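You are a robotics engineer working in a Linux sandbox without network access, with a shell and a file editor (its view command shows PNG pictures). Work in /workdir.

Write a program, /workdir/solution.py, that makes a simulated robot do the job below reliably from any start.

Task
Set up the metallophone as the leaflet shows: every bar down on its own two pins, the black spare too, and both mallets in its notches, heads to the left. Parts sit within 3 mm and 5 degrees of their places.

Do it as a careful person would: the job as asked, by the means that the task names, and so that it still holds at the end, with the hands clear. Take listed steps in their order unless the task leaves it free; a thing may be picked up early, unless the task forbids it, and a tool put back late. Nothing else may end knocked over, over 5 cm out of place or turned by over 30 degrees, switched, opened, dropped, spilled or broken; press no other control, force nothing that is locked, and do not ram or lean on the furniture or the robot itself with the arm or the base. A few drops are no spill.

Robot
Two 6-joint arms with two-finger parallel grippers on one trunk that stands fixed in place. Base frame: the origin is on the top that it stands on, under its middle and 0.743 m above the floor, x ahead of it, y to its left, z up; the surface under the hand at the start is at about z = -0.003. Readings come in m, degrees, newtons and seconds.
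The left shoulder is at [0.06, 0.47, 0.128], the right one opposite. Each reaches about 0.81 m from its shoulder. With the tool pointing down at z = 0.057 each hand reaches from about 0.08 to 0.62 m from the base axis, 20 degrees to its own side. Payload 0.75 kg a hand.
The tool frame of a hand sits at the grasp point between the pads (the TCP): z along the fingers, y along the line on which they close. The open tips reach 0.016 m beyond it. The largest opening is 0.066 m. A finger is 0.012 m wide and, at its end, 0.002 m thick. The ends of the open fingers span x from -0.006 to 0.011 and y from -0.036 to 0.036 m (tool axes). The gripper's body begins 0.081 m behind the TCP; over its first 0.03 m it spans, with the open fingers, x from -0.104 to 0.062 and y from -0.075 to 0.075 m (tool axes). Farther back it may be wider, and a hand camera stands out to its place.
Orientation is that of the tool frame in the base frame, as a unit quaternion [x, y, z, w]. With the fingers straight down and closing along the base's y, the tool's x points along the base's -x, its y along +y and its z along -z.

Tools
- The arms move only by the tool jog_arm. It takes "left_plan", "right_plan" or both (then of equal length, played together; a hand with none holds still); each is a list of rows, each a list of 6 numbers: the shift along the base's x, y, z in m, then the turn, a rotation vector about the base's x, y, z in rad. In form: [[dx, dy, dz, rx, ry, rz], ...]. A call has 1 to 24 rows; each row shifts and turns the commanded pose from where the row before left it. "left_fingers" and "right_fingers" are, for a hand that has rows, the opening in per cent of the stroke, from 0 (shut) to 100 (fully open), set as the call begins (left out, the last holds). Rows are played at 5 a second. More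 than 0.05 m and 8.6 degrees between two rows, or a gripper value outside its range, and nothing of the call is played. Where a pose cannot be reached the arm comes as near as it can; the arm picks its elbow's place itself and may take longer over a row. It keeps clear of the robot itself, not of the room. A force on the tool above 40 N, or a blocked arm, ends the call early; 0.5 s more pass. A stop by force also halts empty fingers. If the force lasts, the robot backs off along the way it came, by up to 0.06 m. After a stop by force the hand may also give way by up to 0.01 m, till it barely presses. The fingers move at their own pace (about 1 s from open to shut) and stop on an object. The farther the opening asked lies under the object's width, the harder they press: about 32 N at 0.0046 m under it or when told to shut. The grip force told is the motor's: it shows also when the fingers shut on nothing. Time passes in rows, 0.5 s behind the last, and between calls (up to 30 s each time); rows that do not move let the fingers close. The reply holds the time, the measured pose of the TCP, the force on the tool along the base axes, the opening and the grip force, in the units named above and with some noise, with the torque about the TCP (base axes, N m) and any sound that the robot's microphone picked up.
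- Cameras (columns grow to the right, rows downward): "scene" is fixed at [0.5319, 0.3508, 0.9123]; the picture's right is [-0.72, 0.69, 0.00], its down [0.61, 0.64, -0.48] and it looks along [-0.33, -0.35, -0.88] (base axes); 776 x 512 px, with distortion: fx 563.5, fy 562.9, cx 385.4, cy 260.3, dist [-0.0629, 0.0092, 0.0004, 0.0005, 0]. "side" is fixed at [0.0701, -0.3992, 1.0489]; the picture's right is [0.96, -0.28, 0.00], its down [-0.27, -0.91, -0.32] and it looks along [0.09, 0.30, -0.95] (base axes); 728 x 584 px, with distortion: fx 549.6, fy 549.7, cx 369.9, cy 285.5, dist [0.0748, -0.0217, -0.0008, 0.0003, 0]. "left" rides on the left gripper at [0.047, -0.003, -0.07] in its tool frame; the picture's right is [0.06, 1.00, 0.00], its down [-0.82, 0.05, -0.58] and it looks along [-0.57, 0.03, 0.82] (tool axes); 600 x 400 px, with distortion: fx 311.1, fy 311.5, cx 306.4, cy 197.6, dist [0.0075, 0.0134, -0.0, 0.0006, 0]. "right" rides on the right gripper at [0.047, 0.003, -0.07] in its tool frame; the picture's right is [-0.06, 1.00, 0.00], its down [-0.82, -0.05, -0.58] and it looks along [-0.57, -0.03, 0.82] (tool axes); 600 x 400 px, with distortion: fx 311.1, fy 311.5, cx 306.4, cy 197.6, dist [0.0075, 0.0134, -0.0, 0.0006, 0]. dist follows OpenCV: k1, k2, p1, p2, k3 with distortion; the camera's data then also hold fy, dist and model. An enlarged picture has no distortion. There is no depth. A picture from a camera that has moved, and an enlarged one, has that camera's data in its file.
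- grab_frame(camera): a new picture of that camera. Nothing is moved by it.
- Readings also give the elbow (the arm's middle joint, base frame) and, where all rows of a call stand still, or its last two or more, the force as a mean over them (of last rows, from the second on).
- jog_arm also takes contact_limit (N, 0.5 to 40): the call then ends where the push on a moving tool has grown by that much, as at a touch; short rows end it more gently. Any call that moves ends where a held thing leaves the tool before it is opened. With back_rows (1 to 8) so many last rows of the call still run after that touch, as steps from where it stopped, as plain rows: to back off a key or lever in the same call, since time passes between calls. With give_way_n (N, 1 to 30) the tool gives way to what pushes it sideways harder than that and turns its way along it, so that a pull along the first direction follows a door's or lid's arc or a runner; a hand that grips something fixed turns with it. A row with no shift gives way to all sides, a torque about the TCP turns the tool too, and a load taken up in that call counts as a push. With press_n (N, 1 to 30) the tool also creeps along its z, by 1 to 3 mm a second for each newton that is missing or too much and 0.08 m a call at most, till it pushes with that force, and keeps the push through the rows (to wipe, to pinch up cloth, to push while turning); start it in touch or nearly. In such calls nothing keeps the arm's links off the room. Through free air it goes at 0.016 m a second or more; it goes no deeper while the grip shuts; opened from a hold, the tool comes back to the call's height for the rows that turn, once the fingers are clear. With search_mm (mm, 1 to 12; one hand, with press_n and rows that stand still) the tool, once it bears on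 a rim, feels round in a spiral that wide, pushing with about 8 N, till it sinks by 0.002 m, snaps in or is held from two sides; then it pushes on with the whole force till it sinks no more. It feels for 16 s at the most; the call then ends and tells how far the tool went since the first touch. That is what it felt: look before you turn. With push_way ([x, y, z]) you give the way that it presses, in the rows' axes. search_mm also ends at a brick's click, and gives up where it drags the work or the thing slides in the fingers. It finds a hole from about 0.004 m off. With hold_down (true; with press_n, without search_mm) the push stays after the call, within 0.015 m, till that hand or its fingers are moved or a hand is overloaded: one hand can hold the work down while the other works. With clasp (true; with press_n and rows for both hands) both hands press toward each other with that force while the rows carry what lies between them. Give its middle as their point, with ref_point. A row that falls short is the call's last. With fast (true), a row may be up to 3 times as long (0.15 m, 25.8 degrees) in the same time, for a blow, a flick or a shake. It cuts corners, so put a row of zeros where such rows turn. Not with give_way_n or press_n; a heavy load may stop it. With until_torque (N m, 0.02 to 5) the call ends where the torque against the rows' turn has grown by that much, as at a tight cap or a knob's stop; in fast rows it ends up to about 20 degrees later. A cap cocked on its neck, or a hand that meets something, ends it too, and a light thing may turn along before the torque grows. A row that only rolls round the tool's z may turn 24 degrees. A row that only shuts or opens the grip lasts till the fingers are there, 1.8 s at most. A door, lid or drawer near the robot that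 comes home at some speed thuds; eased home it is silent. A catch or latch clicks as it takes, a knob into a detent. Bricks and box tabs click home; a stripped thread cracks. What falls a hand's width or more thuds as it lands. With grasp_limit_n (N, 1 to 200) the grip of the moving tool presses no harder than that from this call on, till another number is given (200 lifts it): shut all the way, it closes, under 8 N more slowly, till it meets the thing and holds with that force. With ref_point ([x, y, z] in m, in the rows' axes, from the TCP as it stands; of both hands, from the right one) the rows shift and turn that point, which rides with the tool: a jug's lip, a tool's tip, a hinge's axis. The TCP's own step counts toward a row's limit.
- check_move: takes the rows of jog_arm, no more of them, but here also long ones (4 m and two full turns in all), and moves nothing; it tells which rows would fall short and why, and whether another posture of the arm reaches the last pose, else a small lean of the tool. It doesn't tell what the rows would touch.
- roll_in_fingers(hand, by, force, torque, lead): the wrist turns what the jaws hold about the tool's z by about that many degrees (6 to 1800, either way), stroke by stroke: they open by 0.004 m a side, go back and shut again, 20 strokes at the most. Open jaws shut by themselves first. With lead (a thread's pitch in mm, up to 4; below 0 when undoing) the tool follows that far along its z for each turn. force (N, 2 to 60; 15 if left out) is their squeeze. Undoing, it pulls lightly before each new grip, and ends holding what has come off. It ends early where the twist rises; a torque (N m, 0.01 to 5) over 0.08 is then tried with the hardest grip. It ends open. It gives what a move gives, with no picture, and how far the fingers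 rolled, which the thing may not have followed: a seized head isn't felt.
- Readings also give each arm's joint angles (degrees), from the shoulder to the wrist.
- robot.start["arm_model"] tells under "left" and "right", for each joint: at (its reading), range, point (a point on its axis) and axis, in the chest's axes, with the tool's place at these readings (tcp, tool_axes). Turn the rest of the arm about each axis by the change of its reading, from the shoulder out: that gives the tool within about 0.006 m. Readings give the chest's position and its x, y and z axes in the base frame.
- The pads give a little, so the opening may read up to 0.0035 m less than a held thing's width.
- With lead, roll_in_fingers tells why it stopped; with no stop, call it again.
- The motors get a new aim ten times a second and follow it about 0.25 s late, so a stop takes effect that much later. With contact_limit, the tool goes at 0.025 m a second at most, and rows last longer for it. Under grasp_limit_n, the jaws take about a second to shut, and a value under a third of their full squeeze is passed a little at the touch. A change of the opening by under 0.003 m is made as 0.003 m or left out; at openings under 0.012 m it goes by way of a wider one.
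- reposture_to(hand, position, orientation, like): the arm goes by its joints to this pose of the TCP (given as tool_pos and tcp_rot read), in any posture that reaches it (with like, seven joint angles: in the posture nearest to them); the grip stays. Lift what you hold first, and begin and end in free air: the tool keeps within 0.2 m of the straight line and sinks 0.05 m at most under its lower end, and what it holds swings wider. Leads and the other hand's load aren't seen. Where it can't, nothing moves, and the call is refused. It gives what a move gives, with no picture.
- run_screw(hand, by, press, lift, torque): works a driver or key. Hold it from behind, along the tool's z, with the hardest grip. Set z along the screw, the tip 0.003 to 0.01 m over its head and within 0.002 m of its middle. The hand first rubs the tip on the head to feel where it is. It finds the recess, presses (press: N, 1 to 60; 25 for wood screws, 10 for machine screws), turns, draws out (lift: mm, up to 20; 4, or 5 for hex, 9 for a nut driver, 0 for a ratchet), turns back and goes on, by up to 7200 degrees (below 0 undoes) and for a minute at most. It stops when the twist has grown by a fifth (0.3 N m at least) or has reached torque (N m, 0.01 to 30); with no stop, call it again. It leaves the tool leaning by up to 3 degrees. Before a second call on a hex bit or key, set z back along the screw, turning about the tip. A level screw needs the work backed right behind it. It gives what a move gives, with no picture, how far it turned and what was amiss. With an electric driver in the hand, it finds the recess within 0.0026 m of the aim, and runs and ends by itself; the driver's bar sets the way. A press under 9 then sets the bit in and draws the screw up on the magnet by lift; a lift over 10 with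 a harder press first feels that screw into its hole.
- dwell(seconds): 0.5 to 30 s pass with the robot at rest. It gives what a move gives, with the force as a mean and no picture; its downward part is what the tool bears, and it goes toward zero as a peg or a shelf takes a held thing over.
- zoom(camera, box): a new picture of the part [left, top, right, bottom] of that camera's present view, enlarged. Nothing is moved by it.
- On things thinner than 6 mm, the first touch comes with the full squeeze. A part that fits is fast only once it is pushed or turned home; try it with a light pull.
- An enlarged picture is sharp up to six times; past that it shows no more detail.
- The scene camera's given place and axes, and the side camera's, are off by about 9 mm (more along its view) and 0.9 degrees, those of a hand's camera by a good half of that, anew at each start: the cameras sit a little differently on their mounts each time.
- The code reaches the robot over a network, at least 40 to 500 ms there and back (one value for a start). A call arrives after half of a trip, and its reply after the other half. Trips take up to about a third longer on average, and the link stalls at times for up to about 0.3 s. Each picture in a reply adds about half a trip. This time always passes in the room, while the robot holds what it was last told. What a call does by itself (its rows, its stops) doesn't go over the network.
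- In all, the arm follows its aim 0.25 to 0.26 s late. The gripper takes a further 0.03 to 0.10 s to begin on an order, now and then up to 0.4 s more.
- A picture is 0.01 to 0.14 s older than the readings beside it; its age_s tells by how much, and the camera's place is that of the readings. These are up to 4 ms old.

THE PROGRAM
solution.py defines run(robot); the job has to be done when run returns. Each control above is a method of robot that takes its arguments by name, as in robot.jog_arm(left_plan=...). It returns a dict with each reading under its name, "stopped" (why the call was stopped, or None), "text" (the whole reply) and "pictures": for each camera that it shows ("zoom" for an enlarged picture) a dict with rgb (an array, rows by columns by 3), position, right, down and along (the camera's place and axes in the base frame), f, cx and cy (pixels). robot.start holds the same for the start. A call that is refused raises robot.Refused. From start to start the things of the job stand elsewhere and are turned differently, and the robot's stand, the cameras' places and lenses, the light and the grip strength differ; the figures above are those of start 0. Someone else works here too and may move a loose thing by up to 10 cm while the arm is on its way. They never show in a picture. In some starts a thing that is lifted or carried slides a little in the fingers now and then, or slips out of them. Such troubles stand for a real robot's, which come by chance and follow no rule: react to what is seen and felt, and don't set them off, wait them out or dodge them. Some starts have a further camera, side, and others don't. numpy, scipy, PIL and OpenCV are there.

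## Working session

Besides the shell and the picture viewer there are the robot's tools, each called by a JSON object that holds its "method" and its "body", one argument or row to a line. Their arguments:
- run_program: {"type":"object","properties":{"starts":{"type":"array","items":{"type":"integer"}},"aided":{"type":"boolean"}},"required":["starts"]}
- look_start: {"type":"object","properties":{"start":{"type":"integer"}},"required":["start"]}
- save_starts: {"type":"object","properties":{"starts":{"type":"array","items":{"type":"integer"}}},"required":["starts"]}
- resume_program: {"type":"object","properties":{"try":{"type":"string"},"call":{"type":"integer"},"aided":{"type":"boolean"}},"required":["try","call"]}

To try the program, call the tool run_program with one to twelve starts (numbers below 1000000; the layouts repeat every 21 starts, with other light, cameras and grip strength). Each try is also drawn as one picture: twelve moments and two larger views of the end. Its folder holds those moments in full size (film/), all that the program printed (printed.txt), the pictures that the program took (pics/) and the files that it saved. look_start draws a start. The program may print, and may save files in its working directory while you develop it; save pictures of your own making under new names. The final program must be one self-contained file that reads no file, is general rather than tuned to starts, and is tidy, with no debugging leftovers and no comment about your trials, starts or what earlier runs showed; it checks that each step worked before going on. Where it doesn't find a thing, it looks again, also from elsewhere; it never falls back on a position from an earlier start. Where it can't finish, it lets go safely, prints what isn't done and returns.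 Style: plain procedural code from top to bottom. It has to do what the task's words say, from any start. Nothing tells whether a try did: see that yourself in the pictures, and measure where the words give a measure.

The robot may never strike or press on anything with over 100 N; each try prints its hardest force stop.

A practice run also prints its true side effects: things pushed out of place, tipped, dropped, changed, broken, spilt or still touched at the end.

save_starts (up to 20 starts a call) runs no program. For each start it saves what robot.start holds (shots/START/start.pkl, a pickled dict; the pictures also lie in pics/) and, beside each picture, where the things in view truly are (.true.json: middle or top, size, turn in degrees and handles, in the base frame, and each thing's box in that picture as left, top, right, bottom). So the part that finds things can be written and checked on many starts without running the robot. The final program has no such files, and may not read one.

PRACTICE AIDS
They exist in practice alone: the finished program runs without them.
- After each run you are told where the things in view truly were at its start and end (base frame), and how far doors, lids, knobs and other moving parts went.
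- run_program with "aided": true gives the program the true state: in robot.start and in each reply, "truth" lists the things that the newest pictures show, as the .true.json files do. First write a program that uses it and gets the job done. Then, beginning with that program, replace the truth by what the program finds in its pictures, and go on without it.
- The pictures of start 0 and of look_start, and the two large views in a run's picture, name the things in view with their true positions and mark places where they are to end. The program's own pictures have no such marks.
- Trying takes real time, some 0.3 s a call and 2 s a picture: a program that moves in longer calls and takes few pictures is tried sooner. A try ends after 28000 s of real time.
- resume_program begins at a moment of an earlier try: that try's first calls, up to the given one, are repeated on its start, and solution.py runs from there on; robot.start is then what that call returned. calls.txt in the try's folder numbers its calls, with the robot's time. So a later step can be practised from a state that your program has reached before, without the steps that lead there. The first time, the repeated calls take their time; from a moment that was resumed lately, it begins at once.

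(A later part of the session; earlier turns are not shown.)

View /workdir/m0.png

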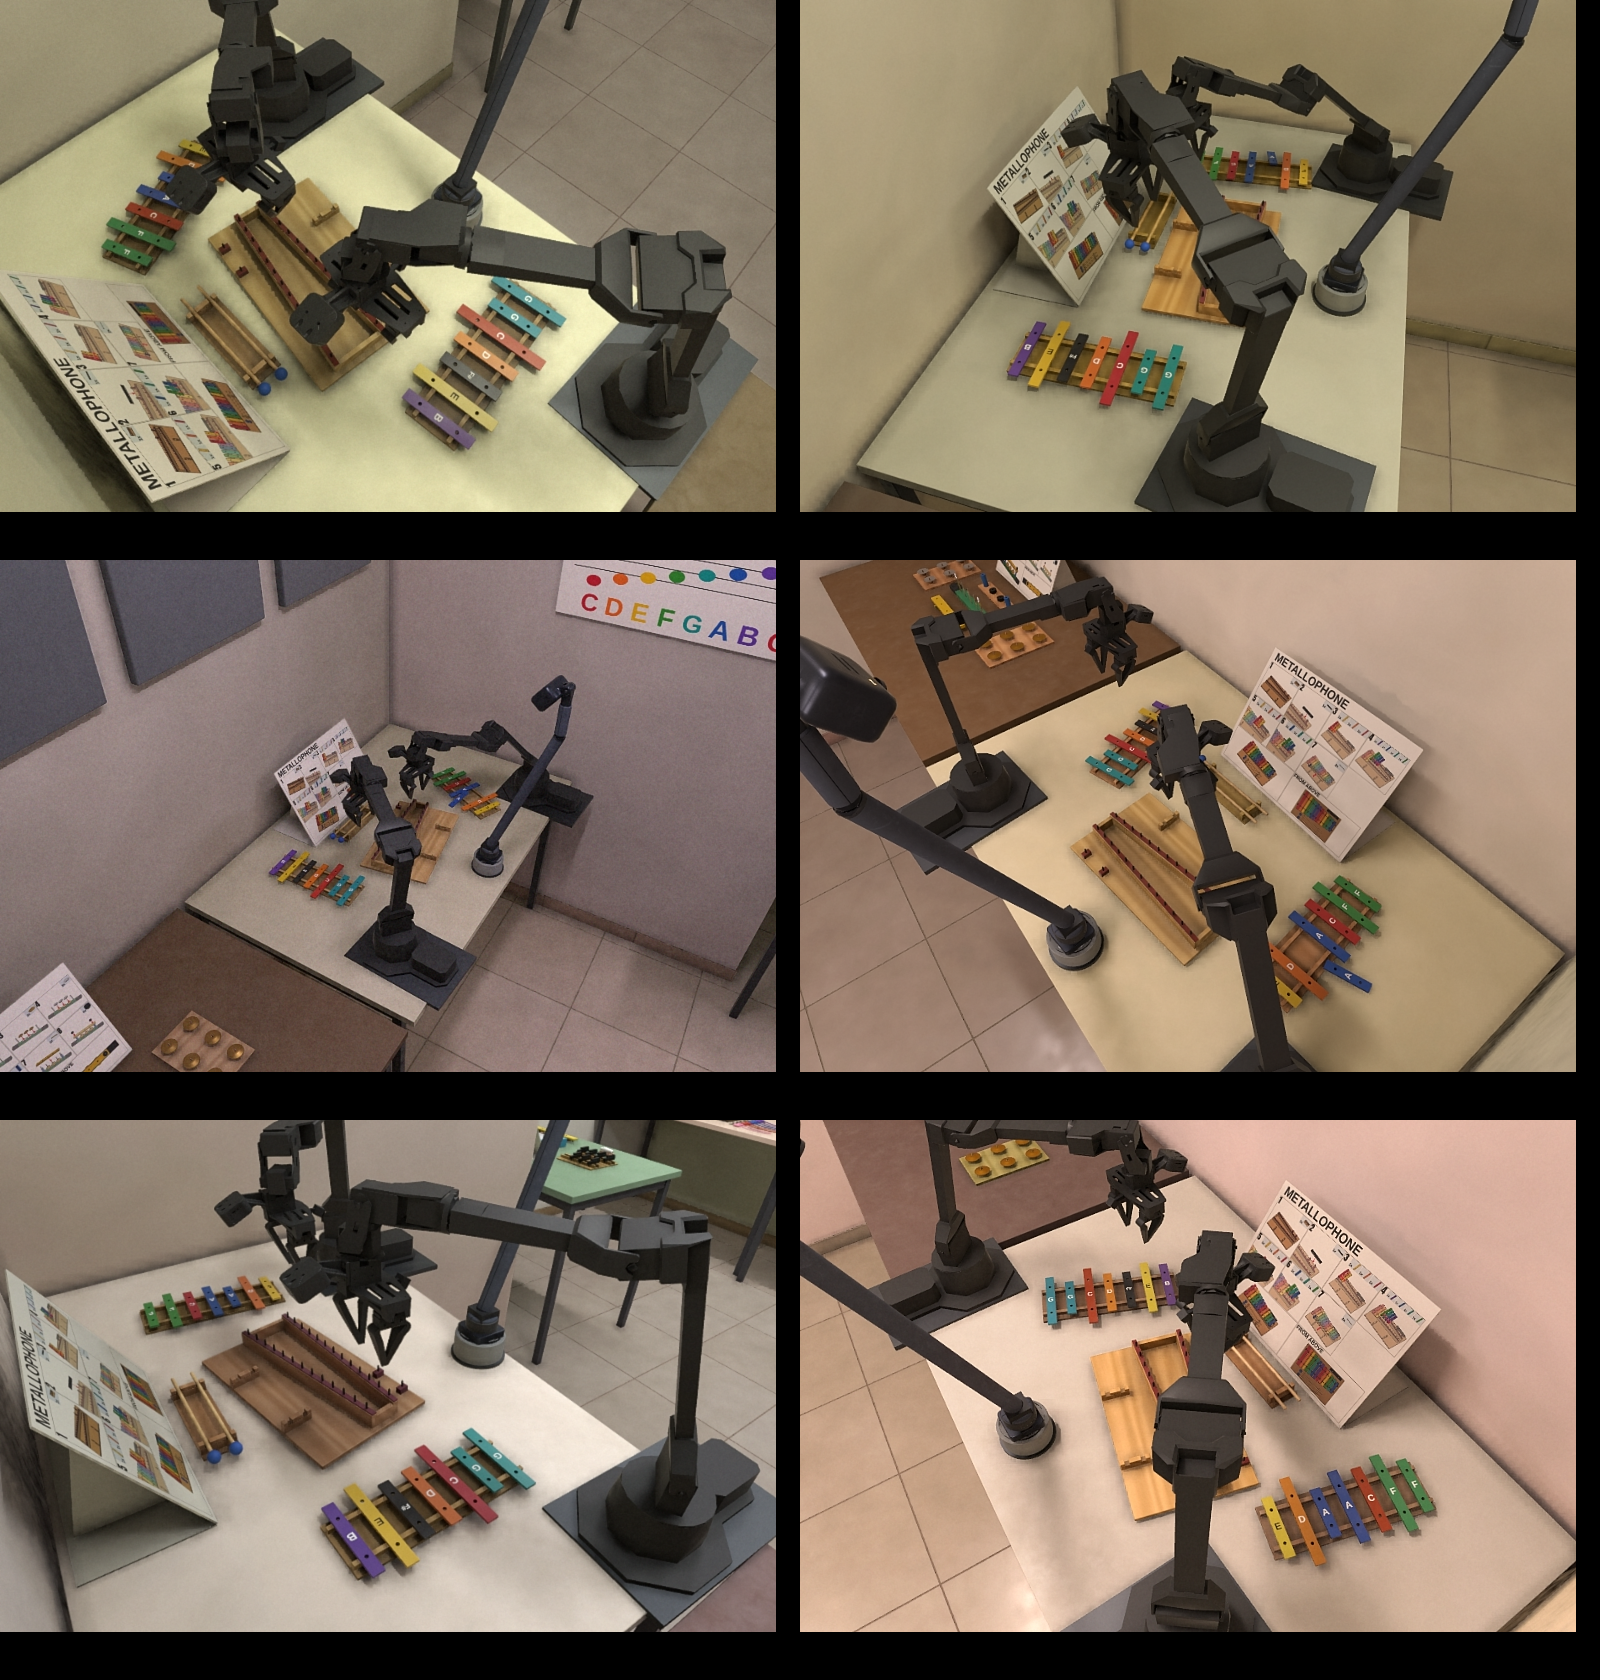

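```bash
cd /workdir; cat > tab.py <<'E'
import json,glob,pickle
for s in range(21):
    T={}
    for f in glob.glob(f'shots/{s}/pics/*.true.json'):
        for t in json.load(open(f))['things']:
            T[t['name']]=t
    d=pickle.load(open(f'shots/{s}/start.pkl','rb'))
    print('==',s,list(d['pictures']),d['left_tool_pos'],d['right_tool_pos'], d['pictures']['scene']['position'], d['pictures']['scene']['f'])
    for n,t in T.items():
        if s<3 or 'bar' not in n:
            print('  ',n,t['centre'],t['size'],t['yaw'],t['tilt'],t['foot_top_z'],[k for k in t if k not in ('name','centre','size','yaw','tilt','foot_top_z','box')])
    if s>=3:
        print('  ',' | '.join(f"{n.replace(' bar','').replace('long ','L').replace('short ','S')} {t['centre'][0]},{t['centre'][1]},{t['centre'][2]} {t['yaw']:.0f}"+(f" T{t['tilt']}" if t['tilt'] else '') for n,t in T.items() if 'bar' in n))
E
python3 tab.py
```

```text
== 0 ['scene', 'right', 'left', 'side'] [0.3283, 0.1274, 0.2111] [0.3288, -0.1247, 0.2518] [0.5319 0.3508 0.9123] 563.5
   metallophone frame [0.287, -0.088, 0.026] [0.38, 0.236, 0.058] -96.0 0 [-0.003, 0.055] []
   long red bar [0.141, 0.233, 0.015] [0.02, 0.172, 0.005] 7.0 0 [0.013, 0.018] []
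   long orange bar [0.309, -0.453, 0.015] [0.02, 0.165, 0.005] 23.0 0 [0.013, 0.018] []
   long yellow bar [0.275, 0.249, 0.015] [0.02, 0.159, 0.005] 7.0 0 [0.013, 0.018] []
   long green bar [0.475, -0.383, 0.015] [0.02, 0.152, 0.005] 23.0 0 [0.013, 0.018] []
   long teal bar [0.051, 0.222, 0.015] [0.02, 0.146, 0.005] 7.0 0 [0.013, 0.018] []
   long blue bar [0.392, -0.418, 0.015] [0.02, 0.139, 0.005] 23.0 0 [0.013, 0.018] []
   long purple bar [0.319, 0.255, 0.015] [0.02, 0.133, 0.005] 7.0 0 [0.013, 0.018] []
   short red bar [0.433, -0.401, 0.015] [0.02, 0.126, 0.005] 23.0 0 [0.013, 0.018] []
   short orange bar [0.185, 0.238, 0.015] [0.02, 0.12, 0.005] 7.0 0 [0.013, 0.018] []
   short yellow bar [0.267, -0.47, 0.015] [0.02, 0.113, 0.005] 23.0 0 [0.013, 0.018] []
   short green bar [0.516, -0.366, 0.015] [0.02, 0.107, 0.005] 23.0 0 [0.013, 0.018] []
   short teal bar [0.096, 0.228, 0.015] [0.02, 0.1, 0.005] 7.0 0 [0.013, 0.018] []
   short blue bar [0.35, -0.436, 0.015] [0.02, 0.094, 0.005] 23.0 0 [0.013, 0.018] []
   spare black bar [0.23, 0.244, 0.015] [0.02, 0.114, 0.005] 7.0 0 [0.013, 0.018] []
   ball mallet [0.457, -0.088, 0.018] [0.244, 0.022, 0.022] -89.0 9 [0.005, 0.03] []
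== 1 ['scene', 'right', 'left', 'side'] [0.2944, 0.2986, 0.3312] [0.3501, -0.0228, 0.206] [-0.1134  1.0103  0.9331] 650.8
   metallophone frame [0.272, -0.001, 0.021] [0.38, 0.236, 0.058] 102.0 0 [-0.008, 0.05] []
   long red bar [0.311, 0.363, 0.011] [0.02, 0.172, 0.005] 11.0 0 [0.008, 0.013] []
   long orange bar [0.239, -0.378, 0.011] [0.02, 0.165, 0.005] 15.0 0 [0.008, 0.013] []
   long yellow bar [0.443, 0.389, 0.011] [0.02, 0.159, 0.005] 11.0 0 [0.008, 0.013] []
   long green bar [0.412, -0.331, 0.011] [0.02, 0.152, 0.005] 15.0 0 [0.008, 0.013] []
   long teal bar [0.222, 0.345, 0.011] [0.02, 0.146, 0.005] 11.0 0 [0.008, 0.013] []
   long blue bar [0.326, -0.355, 0.011] [0.02, 0.139, 0.005] 15.0 0 [0.008, 0.013] []
   long purple bar [0.487, 0.397, 0.011] [0.02, 0.133, 0.005] 11.0 0 [0.008, 0.013] []
   short red bar [0.369, -0.343, 0.011] [0.02, 0.126, 0.005] 15.0 0 [0.008, 0.013] []
   short orange bar [0.355, 0.371, 0.011] [0.02, 0.12, 0.005] 11.0 0 [0.008, 0.013] []
   short yellow bar [0.195, -0.39, 0.011] [0.02, 0.113, 0.005] 15.0 0 [0.008, 0.013] []
   short green bar [0.456, -0.319, 0.011] [0.02, 0.107, 0.005] 15.0 0 [0.008, 0.013] []
   short teal bar [0.266, 0.354, 0.011] [0.02, 0.1, 0.005] 11.0 0 [0.008, 0.013] []
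   short blue bar [0.291, -0.425, 0.006] [0.02, 0.094, 0.005] -157.0 13 [-0.008, 0.019] []
   spare black bar [0.399, 0.38, 0.011] [0.02, 0.114, 0.005] 11.0 0 [0.008, 0.013] []
   ball mallet [0.44, -0.062, 0.013] [0.244, 0.022, 0.022] -81.0 9 [0.001, 0.026] []
== 2 ['scene', 'right', 'left', 'side'] [0.2979, 0.2946, 0.275] [0.2881, 0.0093, 0.214] [-0.6336  1.5119  1.5264] 650.8
   metallophone frame [0.282, 0.036, 0.025] [0.38, 0.236, 0.058] -77.0 0 [-0.004, 0.054] []
   long red bar [0.392, 0.374, 0.014] [0.02, 0.172, 0.005] 5.0 0 [0.012, 0.017] []
   long orange bar [0.182, -0.278, 0.014] [0.02, 0.165, 0.005] -22.0 0 [0.012, 0.017] []
   long yellow bar [0.526, 0.386, 0.014] [0.02, 0.159, 0.005] 5.0 0 [0.012, 0.017] []
   long green bar [0.349, -0.345, 0.014] [0.02, 0.152, 0.005] -22.0 0 [0.012, 0.017] []
   long teal bar [0.302, 0.366, 0.014] [0.02, 0.146, 0.005] 5.0 0 [0.012, 0.017] []
   long blue bar [0.266, -0.311, 0.014] [0.02, 0.139, 0.005] -22.0 0 [0.012, 0.017] []
   long purple bar [0.571, 0.39, 0.014] [0.02, 0.133, 0.005] 5.0 0 [0.012, 0.017] []
   short red bar [0.308, -0.328, 0.014] [0.02, 0.126, 0.005] -22.0 0 [0.012, 0.017] []
   short orange bar [0.437, 0.378, 0.014] [0.02, 0.12, 0.005] 5.0 0 [0.012, 0.017] []
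   short yellow bar [0.14, -0.262, 0.014] [0.02, 0.113, 0.005] -22.0 0 [0.012, 0.017] []
   short green bar [0.391, -0.361, 0.014] [0.02, 0.107, 0.005] -22.0 0 [0.012, 0.017] []
   short teal bar [0.347, 0.37, 0.014] [0.02, 0.1, 0.005] 5.0 0 [0.012, 0.017] []
   short blue bar [0.258, -0.253, 0.011] [0.02, 0.094, 0.005] 165.0 15 [-0.004, 0.026] []
   spare black bar [0.481, 0.382, 0.014] [0.02, 0.114, 0.005] 5.0 0 [0.012, 0.017] []
   ball mallet [0.481, 0.08, 0.017] [0.244, 0.022, 0.022] -88.0 9 [0.005, 0.03] []
== 3 ['scene', 'right', 'left', 'side'] [0.4117, 0.3785, 0.2292] [0.2867, 0.0028, 0.2054] [-0.1209 -0.4672  0.9641] 520.8
   metallophone frame [0.244, 0.012, 0.02] [0.38, 0.236, 0.058] 91.0 0 [-0.009, 0.049] []
   ball mallet [0.482, 0.081, 0.013] [0.244, 0.022, 0.022] -93.0 9 [0.0, 0.025] []
   Lred 0.415,0.34,0.01 12 | Lorange 0.273,-0.321,0.01 3 | Lyellow 0.547,0.369,0.01 12 | Lgreen 0.453,-0.313,0.01 3 | Lteal 0.327,0.321,0.01 12 | Lblue 0.363,-0.317,0.01 3 | Lpurple 0.591,0.379,0.01 12 | Sred 0.408,-0.315,0.01 3 | Sorange 0.459,0.35,0.01 12 | Syellow 0.228,-0.323,0.01 3 | Sgreen 0.498,-0.311,0.01 3 | Steal 0.371,0.33,0.01 12 | Sblue 0.345,-0.406,-0.003 17 T4 | spare black 0.503,0.359,0.01 12
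== 4 ['scene', 'right', 'left', 'side'] [0.3253, 0.1375, 0.2113] [0.3222, -0.1424, 0.2115] [0.6362 0.6722 0.632 ] 545.4
   metallophone frame [0.341, -0.079, 0.024] [0.38, 0.236, 0.058] 103.0 0 [-0.005, 0.053] []
   ball mallet [0.522, -0.075, 0.016] [0.244, 0.022, 0.022] -88.0 9 [0.004, 0.029] []
   Lred 0.259,0.265,0.013 4 | Lorange 0.321,-0.441,0.013 -4 | Lyellow 0.394,0.273,0.013 4 | Lgreen 0.501,-0.453,0.013 -4 | Lteal 0.169,0.259,0.013 4 | Lblue 0.411,-0.447,0.013 -4 | Lpurple 0.439,0.276,0.013 4 | Sred 0.456,-0.45,0.013 -4 | Sorange 0.304,0.268,0.013 4 | Syellow 0.276,-0.438,0.013 -4 | Sgreen 0.546,-0.456,0.013 -4 | Steal 0.214,0.262,0.013 4 | Sblue 0.366,-0.444,0.013 -4 | spare black 0.349,0.271,0.013 4
== 5 ['scene', 'right', 'left', 'side'] [0.3759, 0.1812, 0.2097] [0.3251, -0.1341, 0.2096] [-0.0545 -0.6191  0.9475] 563.3
   metallophone frame [0.249, -0.121, 0.023] [0.38, 0.236, 0.058] -106.0 0 [-0.006, 0.052] []
   ball mallet [0.45, -0.121, 0.015] [0.244, 0.022, 0.022] -91.0 9 [0.003, 0.028] []
   Lred 0.274,0.247,0.012 -23 | Lorange 0.325,-0.436,0.012 -17 | Lyellow 0.398,0.194,0.012 -23 | Lgreen 0.497,-0.489,0.012 -17 | Lteal 0.191,0.282,0.012 -23 | Lblue 0.411,-0.462,0.012 -17 | Lpurple 0.439,0.177,0.012 -23 | Sred 0.454,-0.475,0.012 -17 | Sorange 0.315,0.23,0.012 -23 | Syellow 0.282,-0.422,0.012 -17 | Sgreen 0.54,-0.502,0.012 -17 | Steal 0.232,0.265,0.012 -23 | Sblue 0.368,-0.449,0.012 -17 | spare black 0.357,0.212,0.012 -23
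== 6 ['scene', 'right', 'left', 'side'] [0.3921, 0.3106, 0.2493] [0.3455, -0.0561, 0.206] [-0.2617  0.4532  0.879 ] 601.1
   metallophone frame [0.2, -0.058, 0.022] [0.38, 0.236, 0.058] -92.0 0 [-0.007, 0.051] []
   ball mallet [0.362, -0.063, 0.014] [0.244, 0.022, 0.022] -92.0 9 [0.002, 0.027] []
   Lred 0.152,0.277,0.011 0 | Lorange 0.21,-0.369,0.011 -19 | Lyellow 0.287,0.277,0.011 0 | Lgreen 0.38,-0.426,0.011 -19 | Lteal 0.062,0.278,0.011 0 | Lblue 0.295,-0.398,0.011 -19 | Lpurple 0.332,0.277,0.011 0 | Sred 0.338,-0.412,0.011 -19 | Sorange 0.197,0.277,0.011 0 | Syellow 0.167,-0.354,0.011 -19 | Sgreen 0.423,-0.441,0.011 -19 | Steal 0.107,0.278,0.011 0 | Sblue 0.252,-0.383,0.011 -19 | spare black 0.242,0.277,0.011 0
== 7 ['scene', 'right', 'left', 'side'] [0.4122, 0.2729, 0.206] [0.3397, -0.0897, 0.2302] [-0.1405  0.3797  0.9365] 534.3
   metallophone frame [0.255, -0.053, 0.019] [0.38, 0.236, 0.058] -71.0 0 [-0.01, 0.048] []
   ball mallet [0.46, 0.014, 0.011] [0.244, 0.022, 0.022] -90.0 9 [-0.001, 0.024] []
   Lred 0.195,0.283,0.009 22 | Lorange 0.216,-0.366,0.009 -16 | Lyellow 0.321,0.332,0.009 22 | Lgreen 0.389,-0.417,0.009 -16 | Lteal 0.112,0.25,0.009 22 | Lblue 0.303,-0.391,0.009 -16 | Lpurple 0.363,0.349,0.009 22 | Sred 0.346,-0.404,0.009 -16 | Sorange 0.237,0.299,0.009 22 | Syellow 0.173,-0.353,0.009 -16 | Sgreen 0.432,-0.429,0.009 -16 | Steal 0.154,0.266,0.009 22 | Sblue 0.26,-0.401,0.007 151 T10 | spare black 0.279,0.316,0.009 22
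== 8 ['scene', 'right', 'left', 'side'] [0.4131, 0.4364, 0.2498] [0.3496, -0.0321, 0.2129] [-0.1397  0.6998  0.6844] 650.8
   metallophone frame [0.305, 0.052, 0.028] [0.38, 0.236, 0.058] -94.0 0 [-0.001, 0.057] []
   ball mallet [0.46, -0.005, 0.02] [0.244, 0.022, 0.022] -91.0 9 [0.008, 0.033] []
   Lred 0.409,0.377,0.018 -2 | Lorange 0.216,-0.339,0.018 1 | Lyellow 0.544,0.372,0.018 -2 | Lgreen 0.396,-0.336,0.018 1 | Lteal 0.319,0.381,0.018 -2 | Lblue 0.306,-0.337,0.018 1 | Lpurple 0.589,0.37,0.018 -2 | Sred 0.351,-0.336,0.018 1 | Sorange 0.454,0.375,0.018 -2 | Syellow 0.171,-0.339,0.018 1 | Sgreen 0.441,-0.335,0.018 1 | Steal 0.364,0.379,0.018 -2 | Sblue 0.273,-0.266,0.011 162 T11 | spare black 0.499,0.374,0.018 -2
== 9 ['scene', 'right', 'left', 'side'] [0.3009, 0.2921, 0.3108] [0.2857, -0.0266, 0.2105] [0.1345 0.8595 0.6371] 650.8
   metallophone frame [0.26, 0.041, 0.024] [0.38, 0.236, 0.058] 0.0 0 [-0.005, 0.053] []
   ball mallet [0.494, 0.008, 0.016] [0.244, 0.022, 0.022] -97.0 9 [0.004, 0.029] []
   Lred 0.325,0.344,0.014 17 | Lorange 0.198,-0.215,0.014 -22 | Lyellow 0.454,0.383,0.014 17 | Lgreen 0.365,-0.283,0.014 -22 | Lteal 0.239,0.317,0.014 17 | Lblue 0.282,-0.249,0.014 -22 | Lpurple 0.497,0.397,0.014 17 | Sred 0.324,-0.266,0.014 -22 | Sorange 0.368,0.357,0.014 17 | Syellow 0.157,-0.199,0.014 -22 | Sgreen 0.407,-0.3,0.014 -22 | Steal 0.282,0.33,0.014 17 | Sblue 0.228,-0.311,0.006 -15 T10 | spare black 0.411,0.37,0.014 17
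== 10 ['scene', 'right', 'left', 'side'] [0.3753, 0.4211, 0.2772] [0.3494, -0.0355, 0.2099] [-0.4715  0.7735  0.8928] 650.8
   metallophone frame [0.305, 0.033, 0.025] [0.38, 0.236, 0.058] -82.0 0 [-0.004, 0.054] []
   ball mallet [0.463, 0.066, 0.017] [0.244, 0.022, 0.022] -79.0 9 [0.005, 0.03] []
   Lred 0.281,0.359,0.015 14 | Lorange 0.388,-0.321,0.015 20 | Lyellow 0.412,0.392,0.015 14 | Lgreen 0.557,-0.259,0.015 20 | Lteal 0.193,0.338,0.015 14 | Lblue 0.472,-0.29,0.015 20 | Lpurple 0.455,0.403,0.015 14 | Sred 0.514,-0.274,0.015 20 | Sorange 0.324,0.37,0.015 14 | Syellow 0.345,-0.336,0.015 20 | Sgreen 0.599,-0.243,0.015 20 | Steal 0.237,0.349,0.015 14 | Sblue 0.43,-0.305,0.015 20 | spare black 0.368,0.381,0.015 14
== 11 ['scene', 'right', 'left', 'side'] [0.4095, 0.3547, 0.2581] [0.289, -0.6052, 0.2013] [-0.0468 -0.5423  0.9718] 477.6
   metallophone frame [0.312, -0.024, 0.02] [0.38, 0.236, 0.058] -102.0 0 [-0.009, 0.049] []
   ball mallet [0.512, -0.024, 0.012] [0.244, 0.022, 0.022] -95.0 9 [0.0, 0.025] []
   Lred 0.312,0.34,0.009 -15 | Lorange 0.41,-0.392,0.009 18 | Lyellow 0.443,0.305,0.009 -15 | Lgreen 0.582,-0.337,0.009 18 | Lteal 0.225,0.363,0.009 -15 | Lblue 0.496,-0.365,0.009 18 | Lpurple 0.486,0.294,0.009 -15 | Sred 0.539,-0.351,0.009 18 | Sorange 0.356,0.328,0.009 -15 | Syellow 0.368,-0.406,0.009 18 | Sgreen 0.624,-0.323,0.009 18 | Steal 0.269,0.352,0.009 -15 | Sblue 0.453,-0.378,0.009 18 | spare black 0.399,0.317,0.009 -15
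== 12 ['scene', 'right', 'left', 'side'] [0.3046, 0.2885, 0.3188] [0.3482, -0.0462, 0.2125] [-0.2461  0.4003  0.8897] 642.1
   metallophone frame [0.21, -0.036, 0.028] [0.38, 0.236, 0.058] -80.0 0 [-0.001, 0.057] []
   ball mallet [0.369, -0.028, 0.02] [0.244, 0.022, 0.022] -80.0 9 [0.007, 0.033] []
   Lred 0.181,0.29,0.017 19 | Lorange 0.308,-0.353,0.017 -5 | Lyellow 0.308,0.334,0.017 19 | Lgreen 0.487,-0.369,0.017 -5 | Lteal 0.096,0.261,0.017 19 | Lblue 0.398,-0.361,0.017 -5 | Lpurple 0.351,0.349,0.017 19 | Sred 0.443,-0.365,0.017 -5 | Sorange 0.223,0.305,0.017 19 | Syellow 0.263,-0.349,0.017 -5 | Sgreen 0.532,-0.373,0.017 -5 | Steal 0.138,0.275,0.017 19 | Sblue 0.353,-0.357,0.017 -5 | spare black 0.266,0.32,0.017 19
== 13 ['scene', 'right', 'left', 'side'] [0.2926, 0.1997, 0.2664] [0.3433, -0.0723, 0.2078] [-0.3523  0.2856  0.788 ] 650.8
   metallophone frame [0.279, -0.034, 0.022] [0.38, 0.236, 0.058] -75.0 0 [-0.007, 0.051] []
   ball mallet [0.44, -0.021, 0.014] [0.244, 0.022, 0.022] -78.0 9 [0.002, 0.027] []
   Lred 0.19,0.283,0.012 11 | Lorange 0.338,-0.372,0.012 25 | Lyellow 0.322,0.31,0.012 11 | Lgreen 0.501,-0.296,0.012 25 | Lteal 0.102,0.265,0.012 11 | Lblue 0.419,-0.334,0.012 25 | Lpurple 0.366,0.319,0.012 11 | Sred 0.46,-0.315,0.012 25 | Sorange 0.234,0.292,0.012 11 | Syellow 0.297,-0.392,0.012 25 | Sgreen 0.541,-0.277,0.012 25 | Steal 0.146,0.274,0.012 11 | Sblue 0.424,-0.431,-0.001 -135 T4 | spare black 0.278,0.301,0.012 11
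== 14 ['scene', 'right', 'left', 'side'] [0.2973, 0.1926, 0.2705] [0.324, -0.1378, 0.2467] [-0.3212  0.2884  0.832 ] 650.8
   metallophone frame [0.256, -0.08, 0.019] [0.38, 0.236, 0.058] -73.0 0 [-0.01, 0.048] []
   ball mallet [0.471, -0.103, 0.011] [0.244, 0.022, 0.022] -77.0 9 [-0.001, 0.024] []
   Lred 0.275,0.254,0.009 22 | Lorange 0.345,-0.387,0.009 10 | Lyellow 0.401,0.304,0.009 22 | Lgreen 0.523,-0.355,0.009 10 | Lteal 0.192,0.22,0.009 22 | Lblue 0.434,-0.371,0.009 10 | Lpurple 0.442,0.32,0.009 22 | Sred 0.478,-0.363,0.009 10 | Sorange 0.317,0.27,0.009 22 | Syellow 0.301,-0.394,0.009 10 | Sgreen 0.567,-0.348,0.009 10 | Steal 0.233,0.237,0.009 22 | Sblue 0.39,-0.379,0.009 10 | spare black 0.359,0.287,0.009 22
== 15 ['scene', 'right', 'left', 'side'] [0.3691, 0.1951, 0.2136] [0.3351, -0.1044, 0.2126] [0.0557 0.6632 0.8061] 633.3
   metallophone frame [0.269, -0.062, 0.026] [0.38, 0.236, 0.058] 97.0 0 [-0.003, 0.055] []
   ball mallet [0.486, -0.095, 0.019] [0.244, 0.022, 0.022] -92.0 9 [0.006, 0.031] []
   Lred 0.398,0.305,0.016 10 | Lorange 0.398,-0.34,0.016 10 | Lyellow 0.531,0.328,0.016 10 | Lgreen 0.576,-0.308,0.016 10 | Lteal 0.31,0.29,0.016 10 | Lblue 0.487,-0.324,0.016 10 | Lpurple 0.576,0.335,0.016 10 | Sred 0.531,-0.316,0.016 10 | Sorange 0.443,0.313,0.016 10 | Syellow 0.354,-0.348,0.016 10 | Sgreen 0.62,-0.301,0.016 10 | Steal 0.354,0.298,0.016 10 | Sblue 0.443,-0.332,0.016 10 | spare black 0.487,0.32,0.016 10
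== 16 ['scene', 'right', 'left', 'side'] [0.3416, 0.3577, 0.253] [0.2999, -0.4698, 0.3234] [-0.0194  0.599   0.9764] 584.7
   metallophone frame [0.229, 0.093, 0.024] [0.38, 0.236, 0.058] -86.0 0 [-0.005, 0.053] []
   ball mallet [0.412, 0.142, 0.016] [0.244, 0.022, 0.022] -78.0 9 [0.004, 0.029] []
   Lred 0.283,0.468,0.013 4 | Lorange 0.177,-0.264,0.013 6 | Lyellow 0.418,0.478,0.013 4 | Lgreen 0.356,-0.245,0.013 6 | Lteal 0.193,0.461,0.013 4 | Lblue 0.267,-0.254,0.013 6 | Lpurple 0.463,0.482,0.013 4 | Sred 0.311,-0.249,0.013 6 | Sorange 0.328,0.471,0.013 4 | Syellow 0.132,-0.269,0.013 6 | Sgreen 0.401,-0.24,0.013 6 | Steal 0.238,0.464,0.013 4 | Sblue 0.222,-0.259,0.013 6 | spare black 0.373,0.475,0.013 4
== 17 ['scene', 'right', 'left', 'side'] [0.3526, 0.3389, 0.2572] [0.3942, -0.4693, 0.2017] [0.0902 0.6029 0.8826] 546.8
   metallophone frame [0.248, 0.067, 0.025] [0.38, 0.236, 0.058] -89.0 0 [-0.004, 0.054] []
   ball mallet [0.443, 0.015, 0.017] [0.244, 0.022, 0.022] -82.0 9 [0.004, 0.03] []
   Lred 0.282,0.376,0.014 -3 | Lorange 0.17,-0.228,0.014 -12 | Lyellow 0.417,0.369,0.014 -3 | Lgreen 0.346,-0.266,0.014 -12 | Lteal 0.192,0.38,0.014 -3 | Lblue 0.258,-0.247,0.014 -12 | Lpurple 0.462,0.366,0.014 -3 | Sred 0.302,-0.256,0.014 -12 | Sorange 0.327,0.373,0.014 -3 | Syellow 0.126,-0.219,0.014 -12 | Sgreen 0.39,-0.275,0.014 -12 | Steal 0.237,0.378,0.014 -3 | Sblue 0.22,-0.284,0.013 165 T18 | spare black 0.372,0.371,0.014 -3
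== 18 ['scene', 'right', 'left', 'side'] [0.3043, 0.2886, 0.3339] [0.3476, -0.0497, 0.2111] [-0.3414  0.6493  0.5668] 650.8
   metallophone frame [0.243, -0.021, 0.025] [0.38, 0.236, 0.058] -88.0 0 [-0.004, 0.054] []
   ball mallet [0.432, -0.035, 0.017] [0.244, 0.022, 0.022] -81.0 9 [0.005, 0.03] []
   Lred 0.17,0.314,0.015 19 | Lorange 0.392,-0.32,0.015 11 | Lyellow 0.297,0.358,0.015 19 | Lgreen 0.569,-0.286,0.015 11 | Lteal 0.085,0.284,0.015 19 | Lblue 0.48,-0.303,0.015 11 | Lpurple 0.34,0.373,0.015 19 | Sred 0.525,-0.295,0.015 11 | Sorange 0.212,0.328,0.015 19 | Syellow 0.348,-0.329,0.015 11 | Sgreen 0.613,-0.278,0.015 11 | Steal 0.127,0.299,0.015 19 | Sblue 0.436,-0.312,0.015 11 | spare black 0.255,0.343,0.015 19
== 19 ['scene', 'right', 'left', 'side'] [0.3668, 0.1989, 0.2073] [0.3395, -0.0881, 0.2056] [-0.1776  0.6185  0.6714] 580.4
   metallophone frame [0.228, -0.076, 0.021] [0.38, 0.236, 0.058] -90.0 0 [-0.008, 0.05] []
   ball mallet [0.399, -0.111, 0.013] [0.244, 0.022, 0.022] -83.0 9 [0.001, 0.026] []
   Lred 0.18,0.281,0.01 -8 | Lorange 0.244,-0.457,0.01 24 | Lyellow 0.314,0.263,0.01 -8 | Lgreen 0.409,-0.384,0.01 24 | Lteal 0.091,0.293,0.01 -8 | Lblue 0.327,-0.421,0.01 24 | Lpurple 0.358,0.257,0.01 -8 | Sred 0.368,-0.402,0.01 24 | Sorange 0.225,0.275,0.01 -8 | Syellow 0.203,-0.476,0.01 24 | Sgreen 0.45,-0.366,0.01 24 | Steal 0.135,0.287,0.01 -8 | Sblue 0.331,-0.521,-0.003 13 T4 | spare black 0.269,0.269,0.01 -8
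== 20 ['scene', 'right', 'left', 'side'] [0.308, 0.2842, 0.3234] [0.3944, -0.4702, 0.2017] [-0.3461  0.2401  0.917 ] 538.8
   metallophone frame [0.211, -0.027, 0.02] [0.38, 0.236, 0.058] -75.0 0 [-0.009, 0.049] []
   ball mallet [0.352, 0.112, 0.013] [0.244, 0.022, 0.022] -75.0 9 [0.0, 0.025] []
   Lred 0.065,0.263,0.01 27 | Lorange 0.315,-0.32,0.01 7 | Lyellow 0.185,0.326,0.01 27 | Lgreen 0.494,-0.298,0.01 7 | Lteal -0.014,0.222,0.01 27 | Lblue 0.405,-0.309,0.01 7 | Lpurple 0.225,0.346,0.01 27 | Sred 0.449,-0.304,0.01 7 | Sorange 0.105,0.284,0.01 27 | Syellow 0.271,-0.325,0.01 7 | Sgreen 0.539,-0.293,0.01 7 | Steal 0.025,0.243,0.01 27 | Sblue 0.36,-0.314,0.01 7 | spare black 0.145,0.305,0.01 27
```

```bash
cd /workdir; python3 -c "
from PIL import Image
import numpy as np
ims=[Image.open(f'shots/{i}/pics/000_scene.png').convert('RGB') for i in range(6,21)]
W=Image.new('RGB',(620*3,410*5))
for i,im in enumerate(ims): W.paste(im.resize((620,409)),((i%3)*620,(i//3)*410))
W.save('m0.png')
"
```

```text
(no output)
```

View /workdir/m0.png

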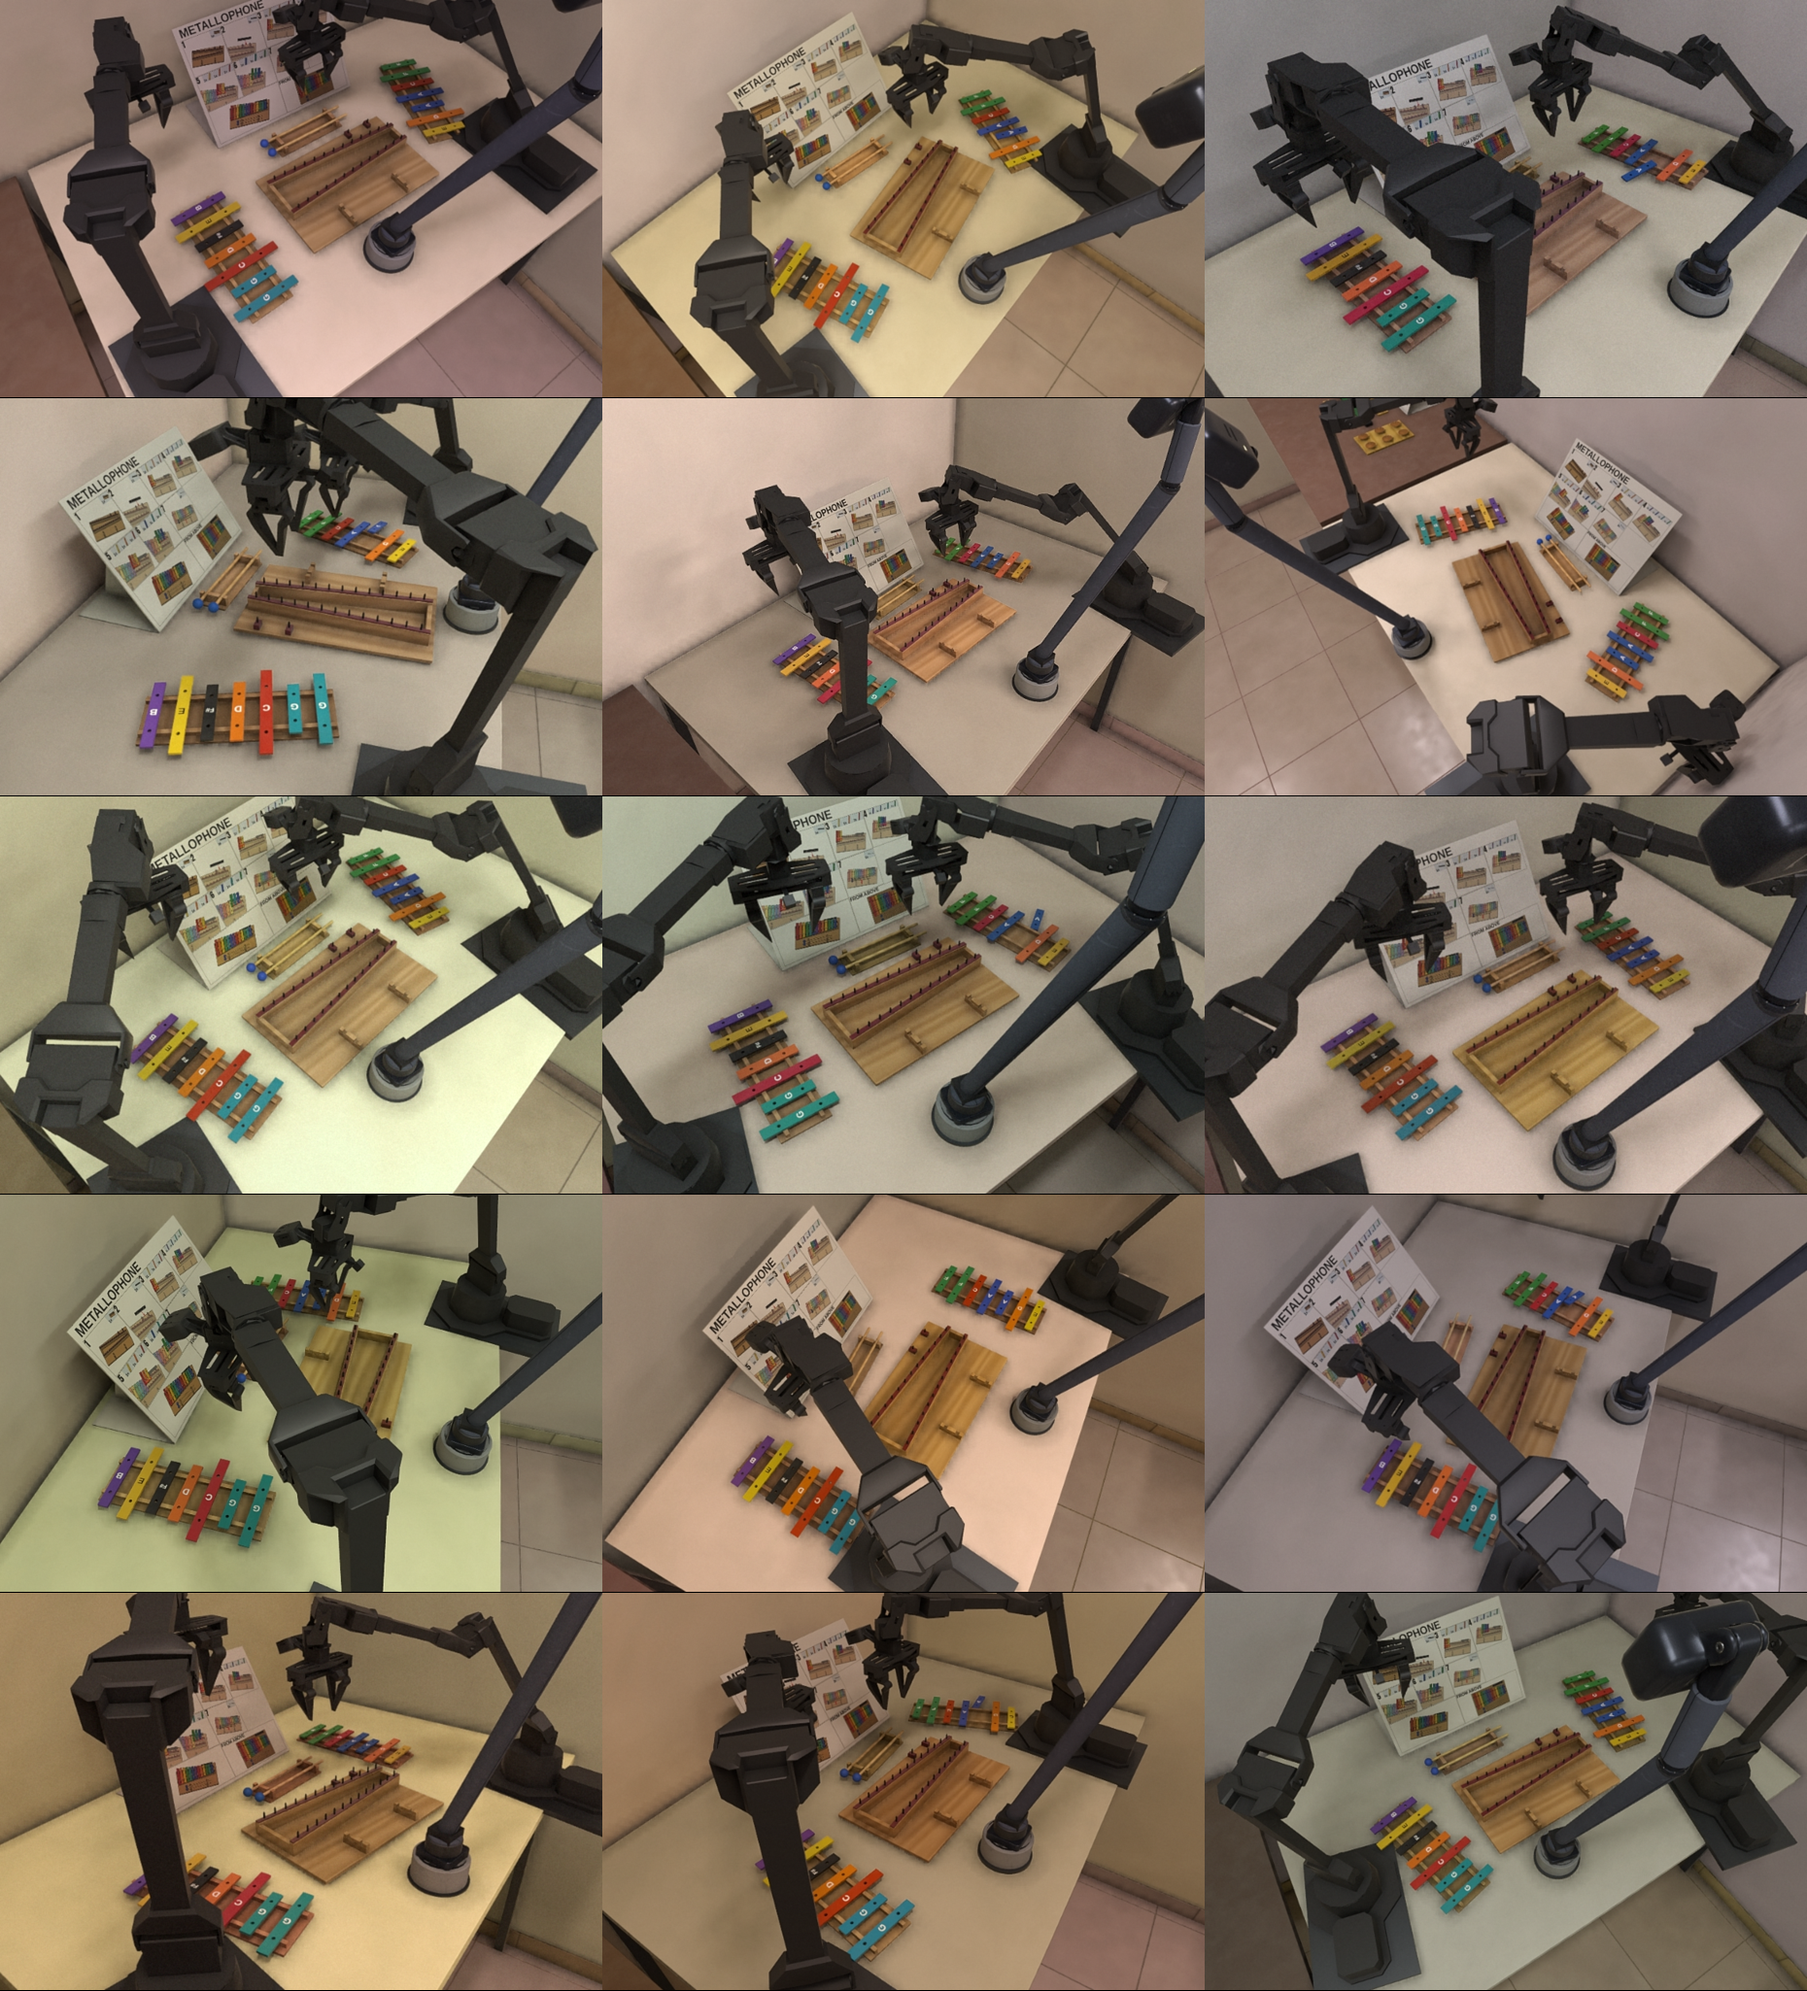

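```bash
cd /workdir; cat > solution.py <<'E'
import numpy as np, cv2
def run(robot):
    r=robot.zoom(camera='scene', box=[410,80,640,310])
    print(r['text']); print({k:v for k,v in r['pictures']['zoom'].items() if k!='rgb'}, r['pictures']['zoom']['rgb'].shape)
    r=robot.zoom(camera='scene', box=[440,100,540,200])
    r=robot.zoom(camera='scene', box=[440,190,540,290])
    r=robot.zoom(camera='scene', box=[520,140,620,240])
    r=robot.zoom(camera='scene', box=[260,220,430,410])
    r=robot.grab_frame(camera='right')
    print(r['text'])
    r=robot.jog_arm(right_plan=[[0,0,0.02,0,0,0]]*2)
    print(r['text']); print(r.keys()); print(r['pictures'].keys())
    r=robot.zoom(camera='right', box=[200,100,400,300])
    print(r['text']); print({k:v for k,v in r['pictures']['zoom'].items() if k!='rgb'}, r['pictures']['zoom']['rgb'].shape)
    print(dir(robot))
E
```

```text
(no output)
```

{"method": "run_program", "body": {
  "starts": [3],
  "aided": true
}}

```text
start 3: the program ran to its end; ended at 3 s after 8 calls; force stops 0; side effects: none; picture: runs/003_start3/film.png
truly, at the start (base frame, m): metallophone frame middle [0.244, 0.012, 0.02], turned 91.0 degrees; long red bar middle [0.415, 0.34, 0.01], turned 12.0 degrees; long orange bar middle [0.273, -0.321, 0.01], turned 3.0 degrees; long yellow bar middle [0.547, 0.369, 0.01], turned 12.0 degrees; long green bar middle [0.453, -0.313, 0.01], turned 3.0 degrees; long teal bar middle [0.327, 0.321, 0.01], turned 12.0 degrees; long blue bar middle [0.363, -0.317, 0.01], turned 3.0 degrees; long purple bar middle [0.591, 0.379, 0.01], turned 12.0 degrees; short red bar middle [0.408, -0.315, 0.01], turned 3.0 degrees; short orange bar middle [0.459, 0.35, 0.01], turned 12.0 degrees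; short yellow bar middle [0.228, -0.323, 0.01], turned 3.0 degrees; short green bar middle [0.498, -0.311, 0.01], turned 3.0 degrees; short teal bar middle [0.371, 0.33, 0.01], turned 12.0 degrees; short blue bar middle [0.345, -0.406, -0.003], turned 17.0 degrees; spare black bar middle [0.503, 0.359, 0.01], turned 12.0 degrees; ball mallet middle [0.482, 0.081, 0.013], turned -93.0 degrees
truly, at the end (base frame, m): metallophone frame middle [0.244, 0.012, 0.02], turned 91.0 degrees; long red bar middle [0.415, 0.34, 0.01], turned 12.0 degrees; long orange bar middle [0.273, -0.321, 0.01], turned 3.0 degrees; long yellow bar middle [0.547, 0.369, 0.01], turned 12.0 degrees; long green bar middle [0.453, -0.313, 0.01], turned 3.0 degrees; long teal bar middle [0.327, 0.321, 0.01], turned 12.0 degrees; long blue bar middle [0.363, -0.317, 0.01], turned 3.0 degrees; long purple bar middle [0.591, 0.379, 0.01], turned 12.0 degrees; short red bar middle [0.408, -0.315, 0.01], turned 3.0 degrees; short orange bar middle [0.459, 0.35, 0.01], turned 12.0 degrees; short yellow bar middle [0.228, -0.323, 0.01], turned 3.0 degrees; short green bar middle [0.498, -0.311, 0.01], turned 3.0 degrees; short teal bar middle [0.371, 0.33, 0.01], turned 12.0 degrees; short blue bar middle [0.345, -0.406, -0.003], turned 17.0 degrees; spare black bar middle [0.503, 0.359, 0.01], turned 12.0 degrees; ball mallet middle [0.482, 0.081, 0.013], turned -93.0 degrees
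2.18 times; it has an f, cx and cy of its own
{'position': array([-0.1209, -0.4672,  0.9641]), 'right': array([ 0.7414, -0.671 ,  0.    ]), 'down': array([-0.5343, -0.5904, -0.6049]), 'along': array([ 0.4059,  0.4485, -0.7963]), 'f': 1136.5, 'cx': 77.1, 'cy': 402.9, 'age_s': 0.053} (513, 776, 3)
taken
time: 2.7
left_tool_pos: [0.4115, 0.3787, 0.2292]
left_tcp_rot: [0.002, 1.0, 0.004, -0.01]
left_force: [-1.2, 1.1, -1.0]
left_torque: [-0.01, -0.09, 0.01]
left_gripper_width: 0.0659
left_grip_force: 0.1
left_joint angles: [14.6, 1.5, 0.0, 88.0, -0.2, 91.7, 14.4]
left_elbow: [0.125, 0.4529, 0.4259]
right_tool_pos: [0.286, 0.0012, 0.2228]
right_tcp_rot: [-0.005, 1.0, -0.013, -0.007]
right_force: [-3.9, -7.0, -2.8]
right_torque: [0.0, -0.02, 0.0]
right_gripper_width: 0.0659
right_grip_force: 0.0
right_joint angles: [64.3, 46.6, 0.0, 17.3, 0.1, 117.8, 63.7]
right_elbow: [0.1719, -0.237, 0.2909]
right hand out of reach, approached as far as the arm can: row 1 (row 1: the arm is stretched; short by 0.003 m and 0.0 degrees)
right joints allow a turn about the tool's z of: [110.0, -230.0]
chest position: [0.0, -0.0001, 0.128]
chest axes: [[1.0, 0.0, 0.0], [0.0, 1.0, 0.0], [0.0, 0.0, 1.0]]
dict_keys(['stopped', 'text', 'time', 'left_tool_pos', 'left_tcp_rot', 'left_force', 'left_torque', 'left_gripper_width', 'left_grip_force', 'left_joint angles', 'left_elbow', 'right_tool_pos', 'right_tcp_rot', 'right_force', 'right_torque', 'right_gripper_width', 'right_grip_force', 'right_joint angles', 'right_elbow', 'right hand out of reach, approached as far as the arm can', "right joints allow a turn about the tool's z of", 'chest position', 'chest axes', 'truth', 'pictures'])
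dict_keys([])
1.98 times; it has an f, cx and cy of its own
{'position': array([0.2392, 0.0054, 0.2938]), 'right': array([ 0.0486,  0.9985, -0.0256]), 'down': array([ 0.8246, -0.0257,  0.5651]), 'along': array([ 0.5635, -0.0486, -0.8246]), 'f': 616.8, 'cx': 312.7, 'cy': 193.0, 'age_s': 0.05} (396, 600, 3)
['Refused', '__class__', '__copy__', '__deepcopy__', '__delattr__', '__dict__', '__dir__', '__doc__', '__eq__', '__firstlineno__', '__format__', '__ge__', '__getattr__', '__getattribute__', '__getstate__', '__gt__', '__hash__', '__init__', '__init_subclass__', '__le__', '__lt__', '__module__', '__ne__', '__new__', '__reduce__', '__reduce_ex__', '__repr__', '__setattr__', '__sizeof__', '__static_attributes__', '__str__', '__subclasshook__', '__weakref__', '_answer', '_n', 'start']
```

{"method": "look_start", "body": {
  "start": 9
}}

```text
time: 0.0
left_tool_pos: [0.3009, 0.2921, 0.3108]
left_tcp_rot: [0.001, 1.0, 0.006, -0.008]
left_force: [0.2, 0.9, 0.0]
left_torque: [0.0, 0.02, -0.01]
left_gripper_width: 0.066
left_grip_force: 0.0
left_joint angles: [36.5, -8.7, 0.0, 83.8, 0.0, 106.1, 36.3]
left_elbow: [0.0711, 0.4621, 0.434]
right_tool_pos: [0.2857, -0.0266, 0.2105]
right_tcp_rot: [-0.005, 1.0, -0.009, -0.007]
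right_force: [-0.2, 0.3, -0.6]
right_torque: [-0.02, -0.05, -0.01]
right_gripper_width: 0.066
right_grip_force: 0.1
right_joint angles: [63.0, 31.6, 0.0, 47.3, 0.2, 102.4, 62.4]
right_elbow: [0.1539, -0.2849, 0.3532]
chest position: [-0.0, 0.0001, 0.128]
chest axes: [[1.0, -0.0003, 0.0], [0.0003, 1.0, 0.0], [0.0, 0.0, 1.0]]
pictures: runs/004_start9/pics/000_scene.png, runs/004_start9/pics/000_right.png, runs/004_start9/pics/000_left.png, runs/004_start9/pics/000_side.png
```

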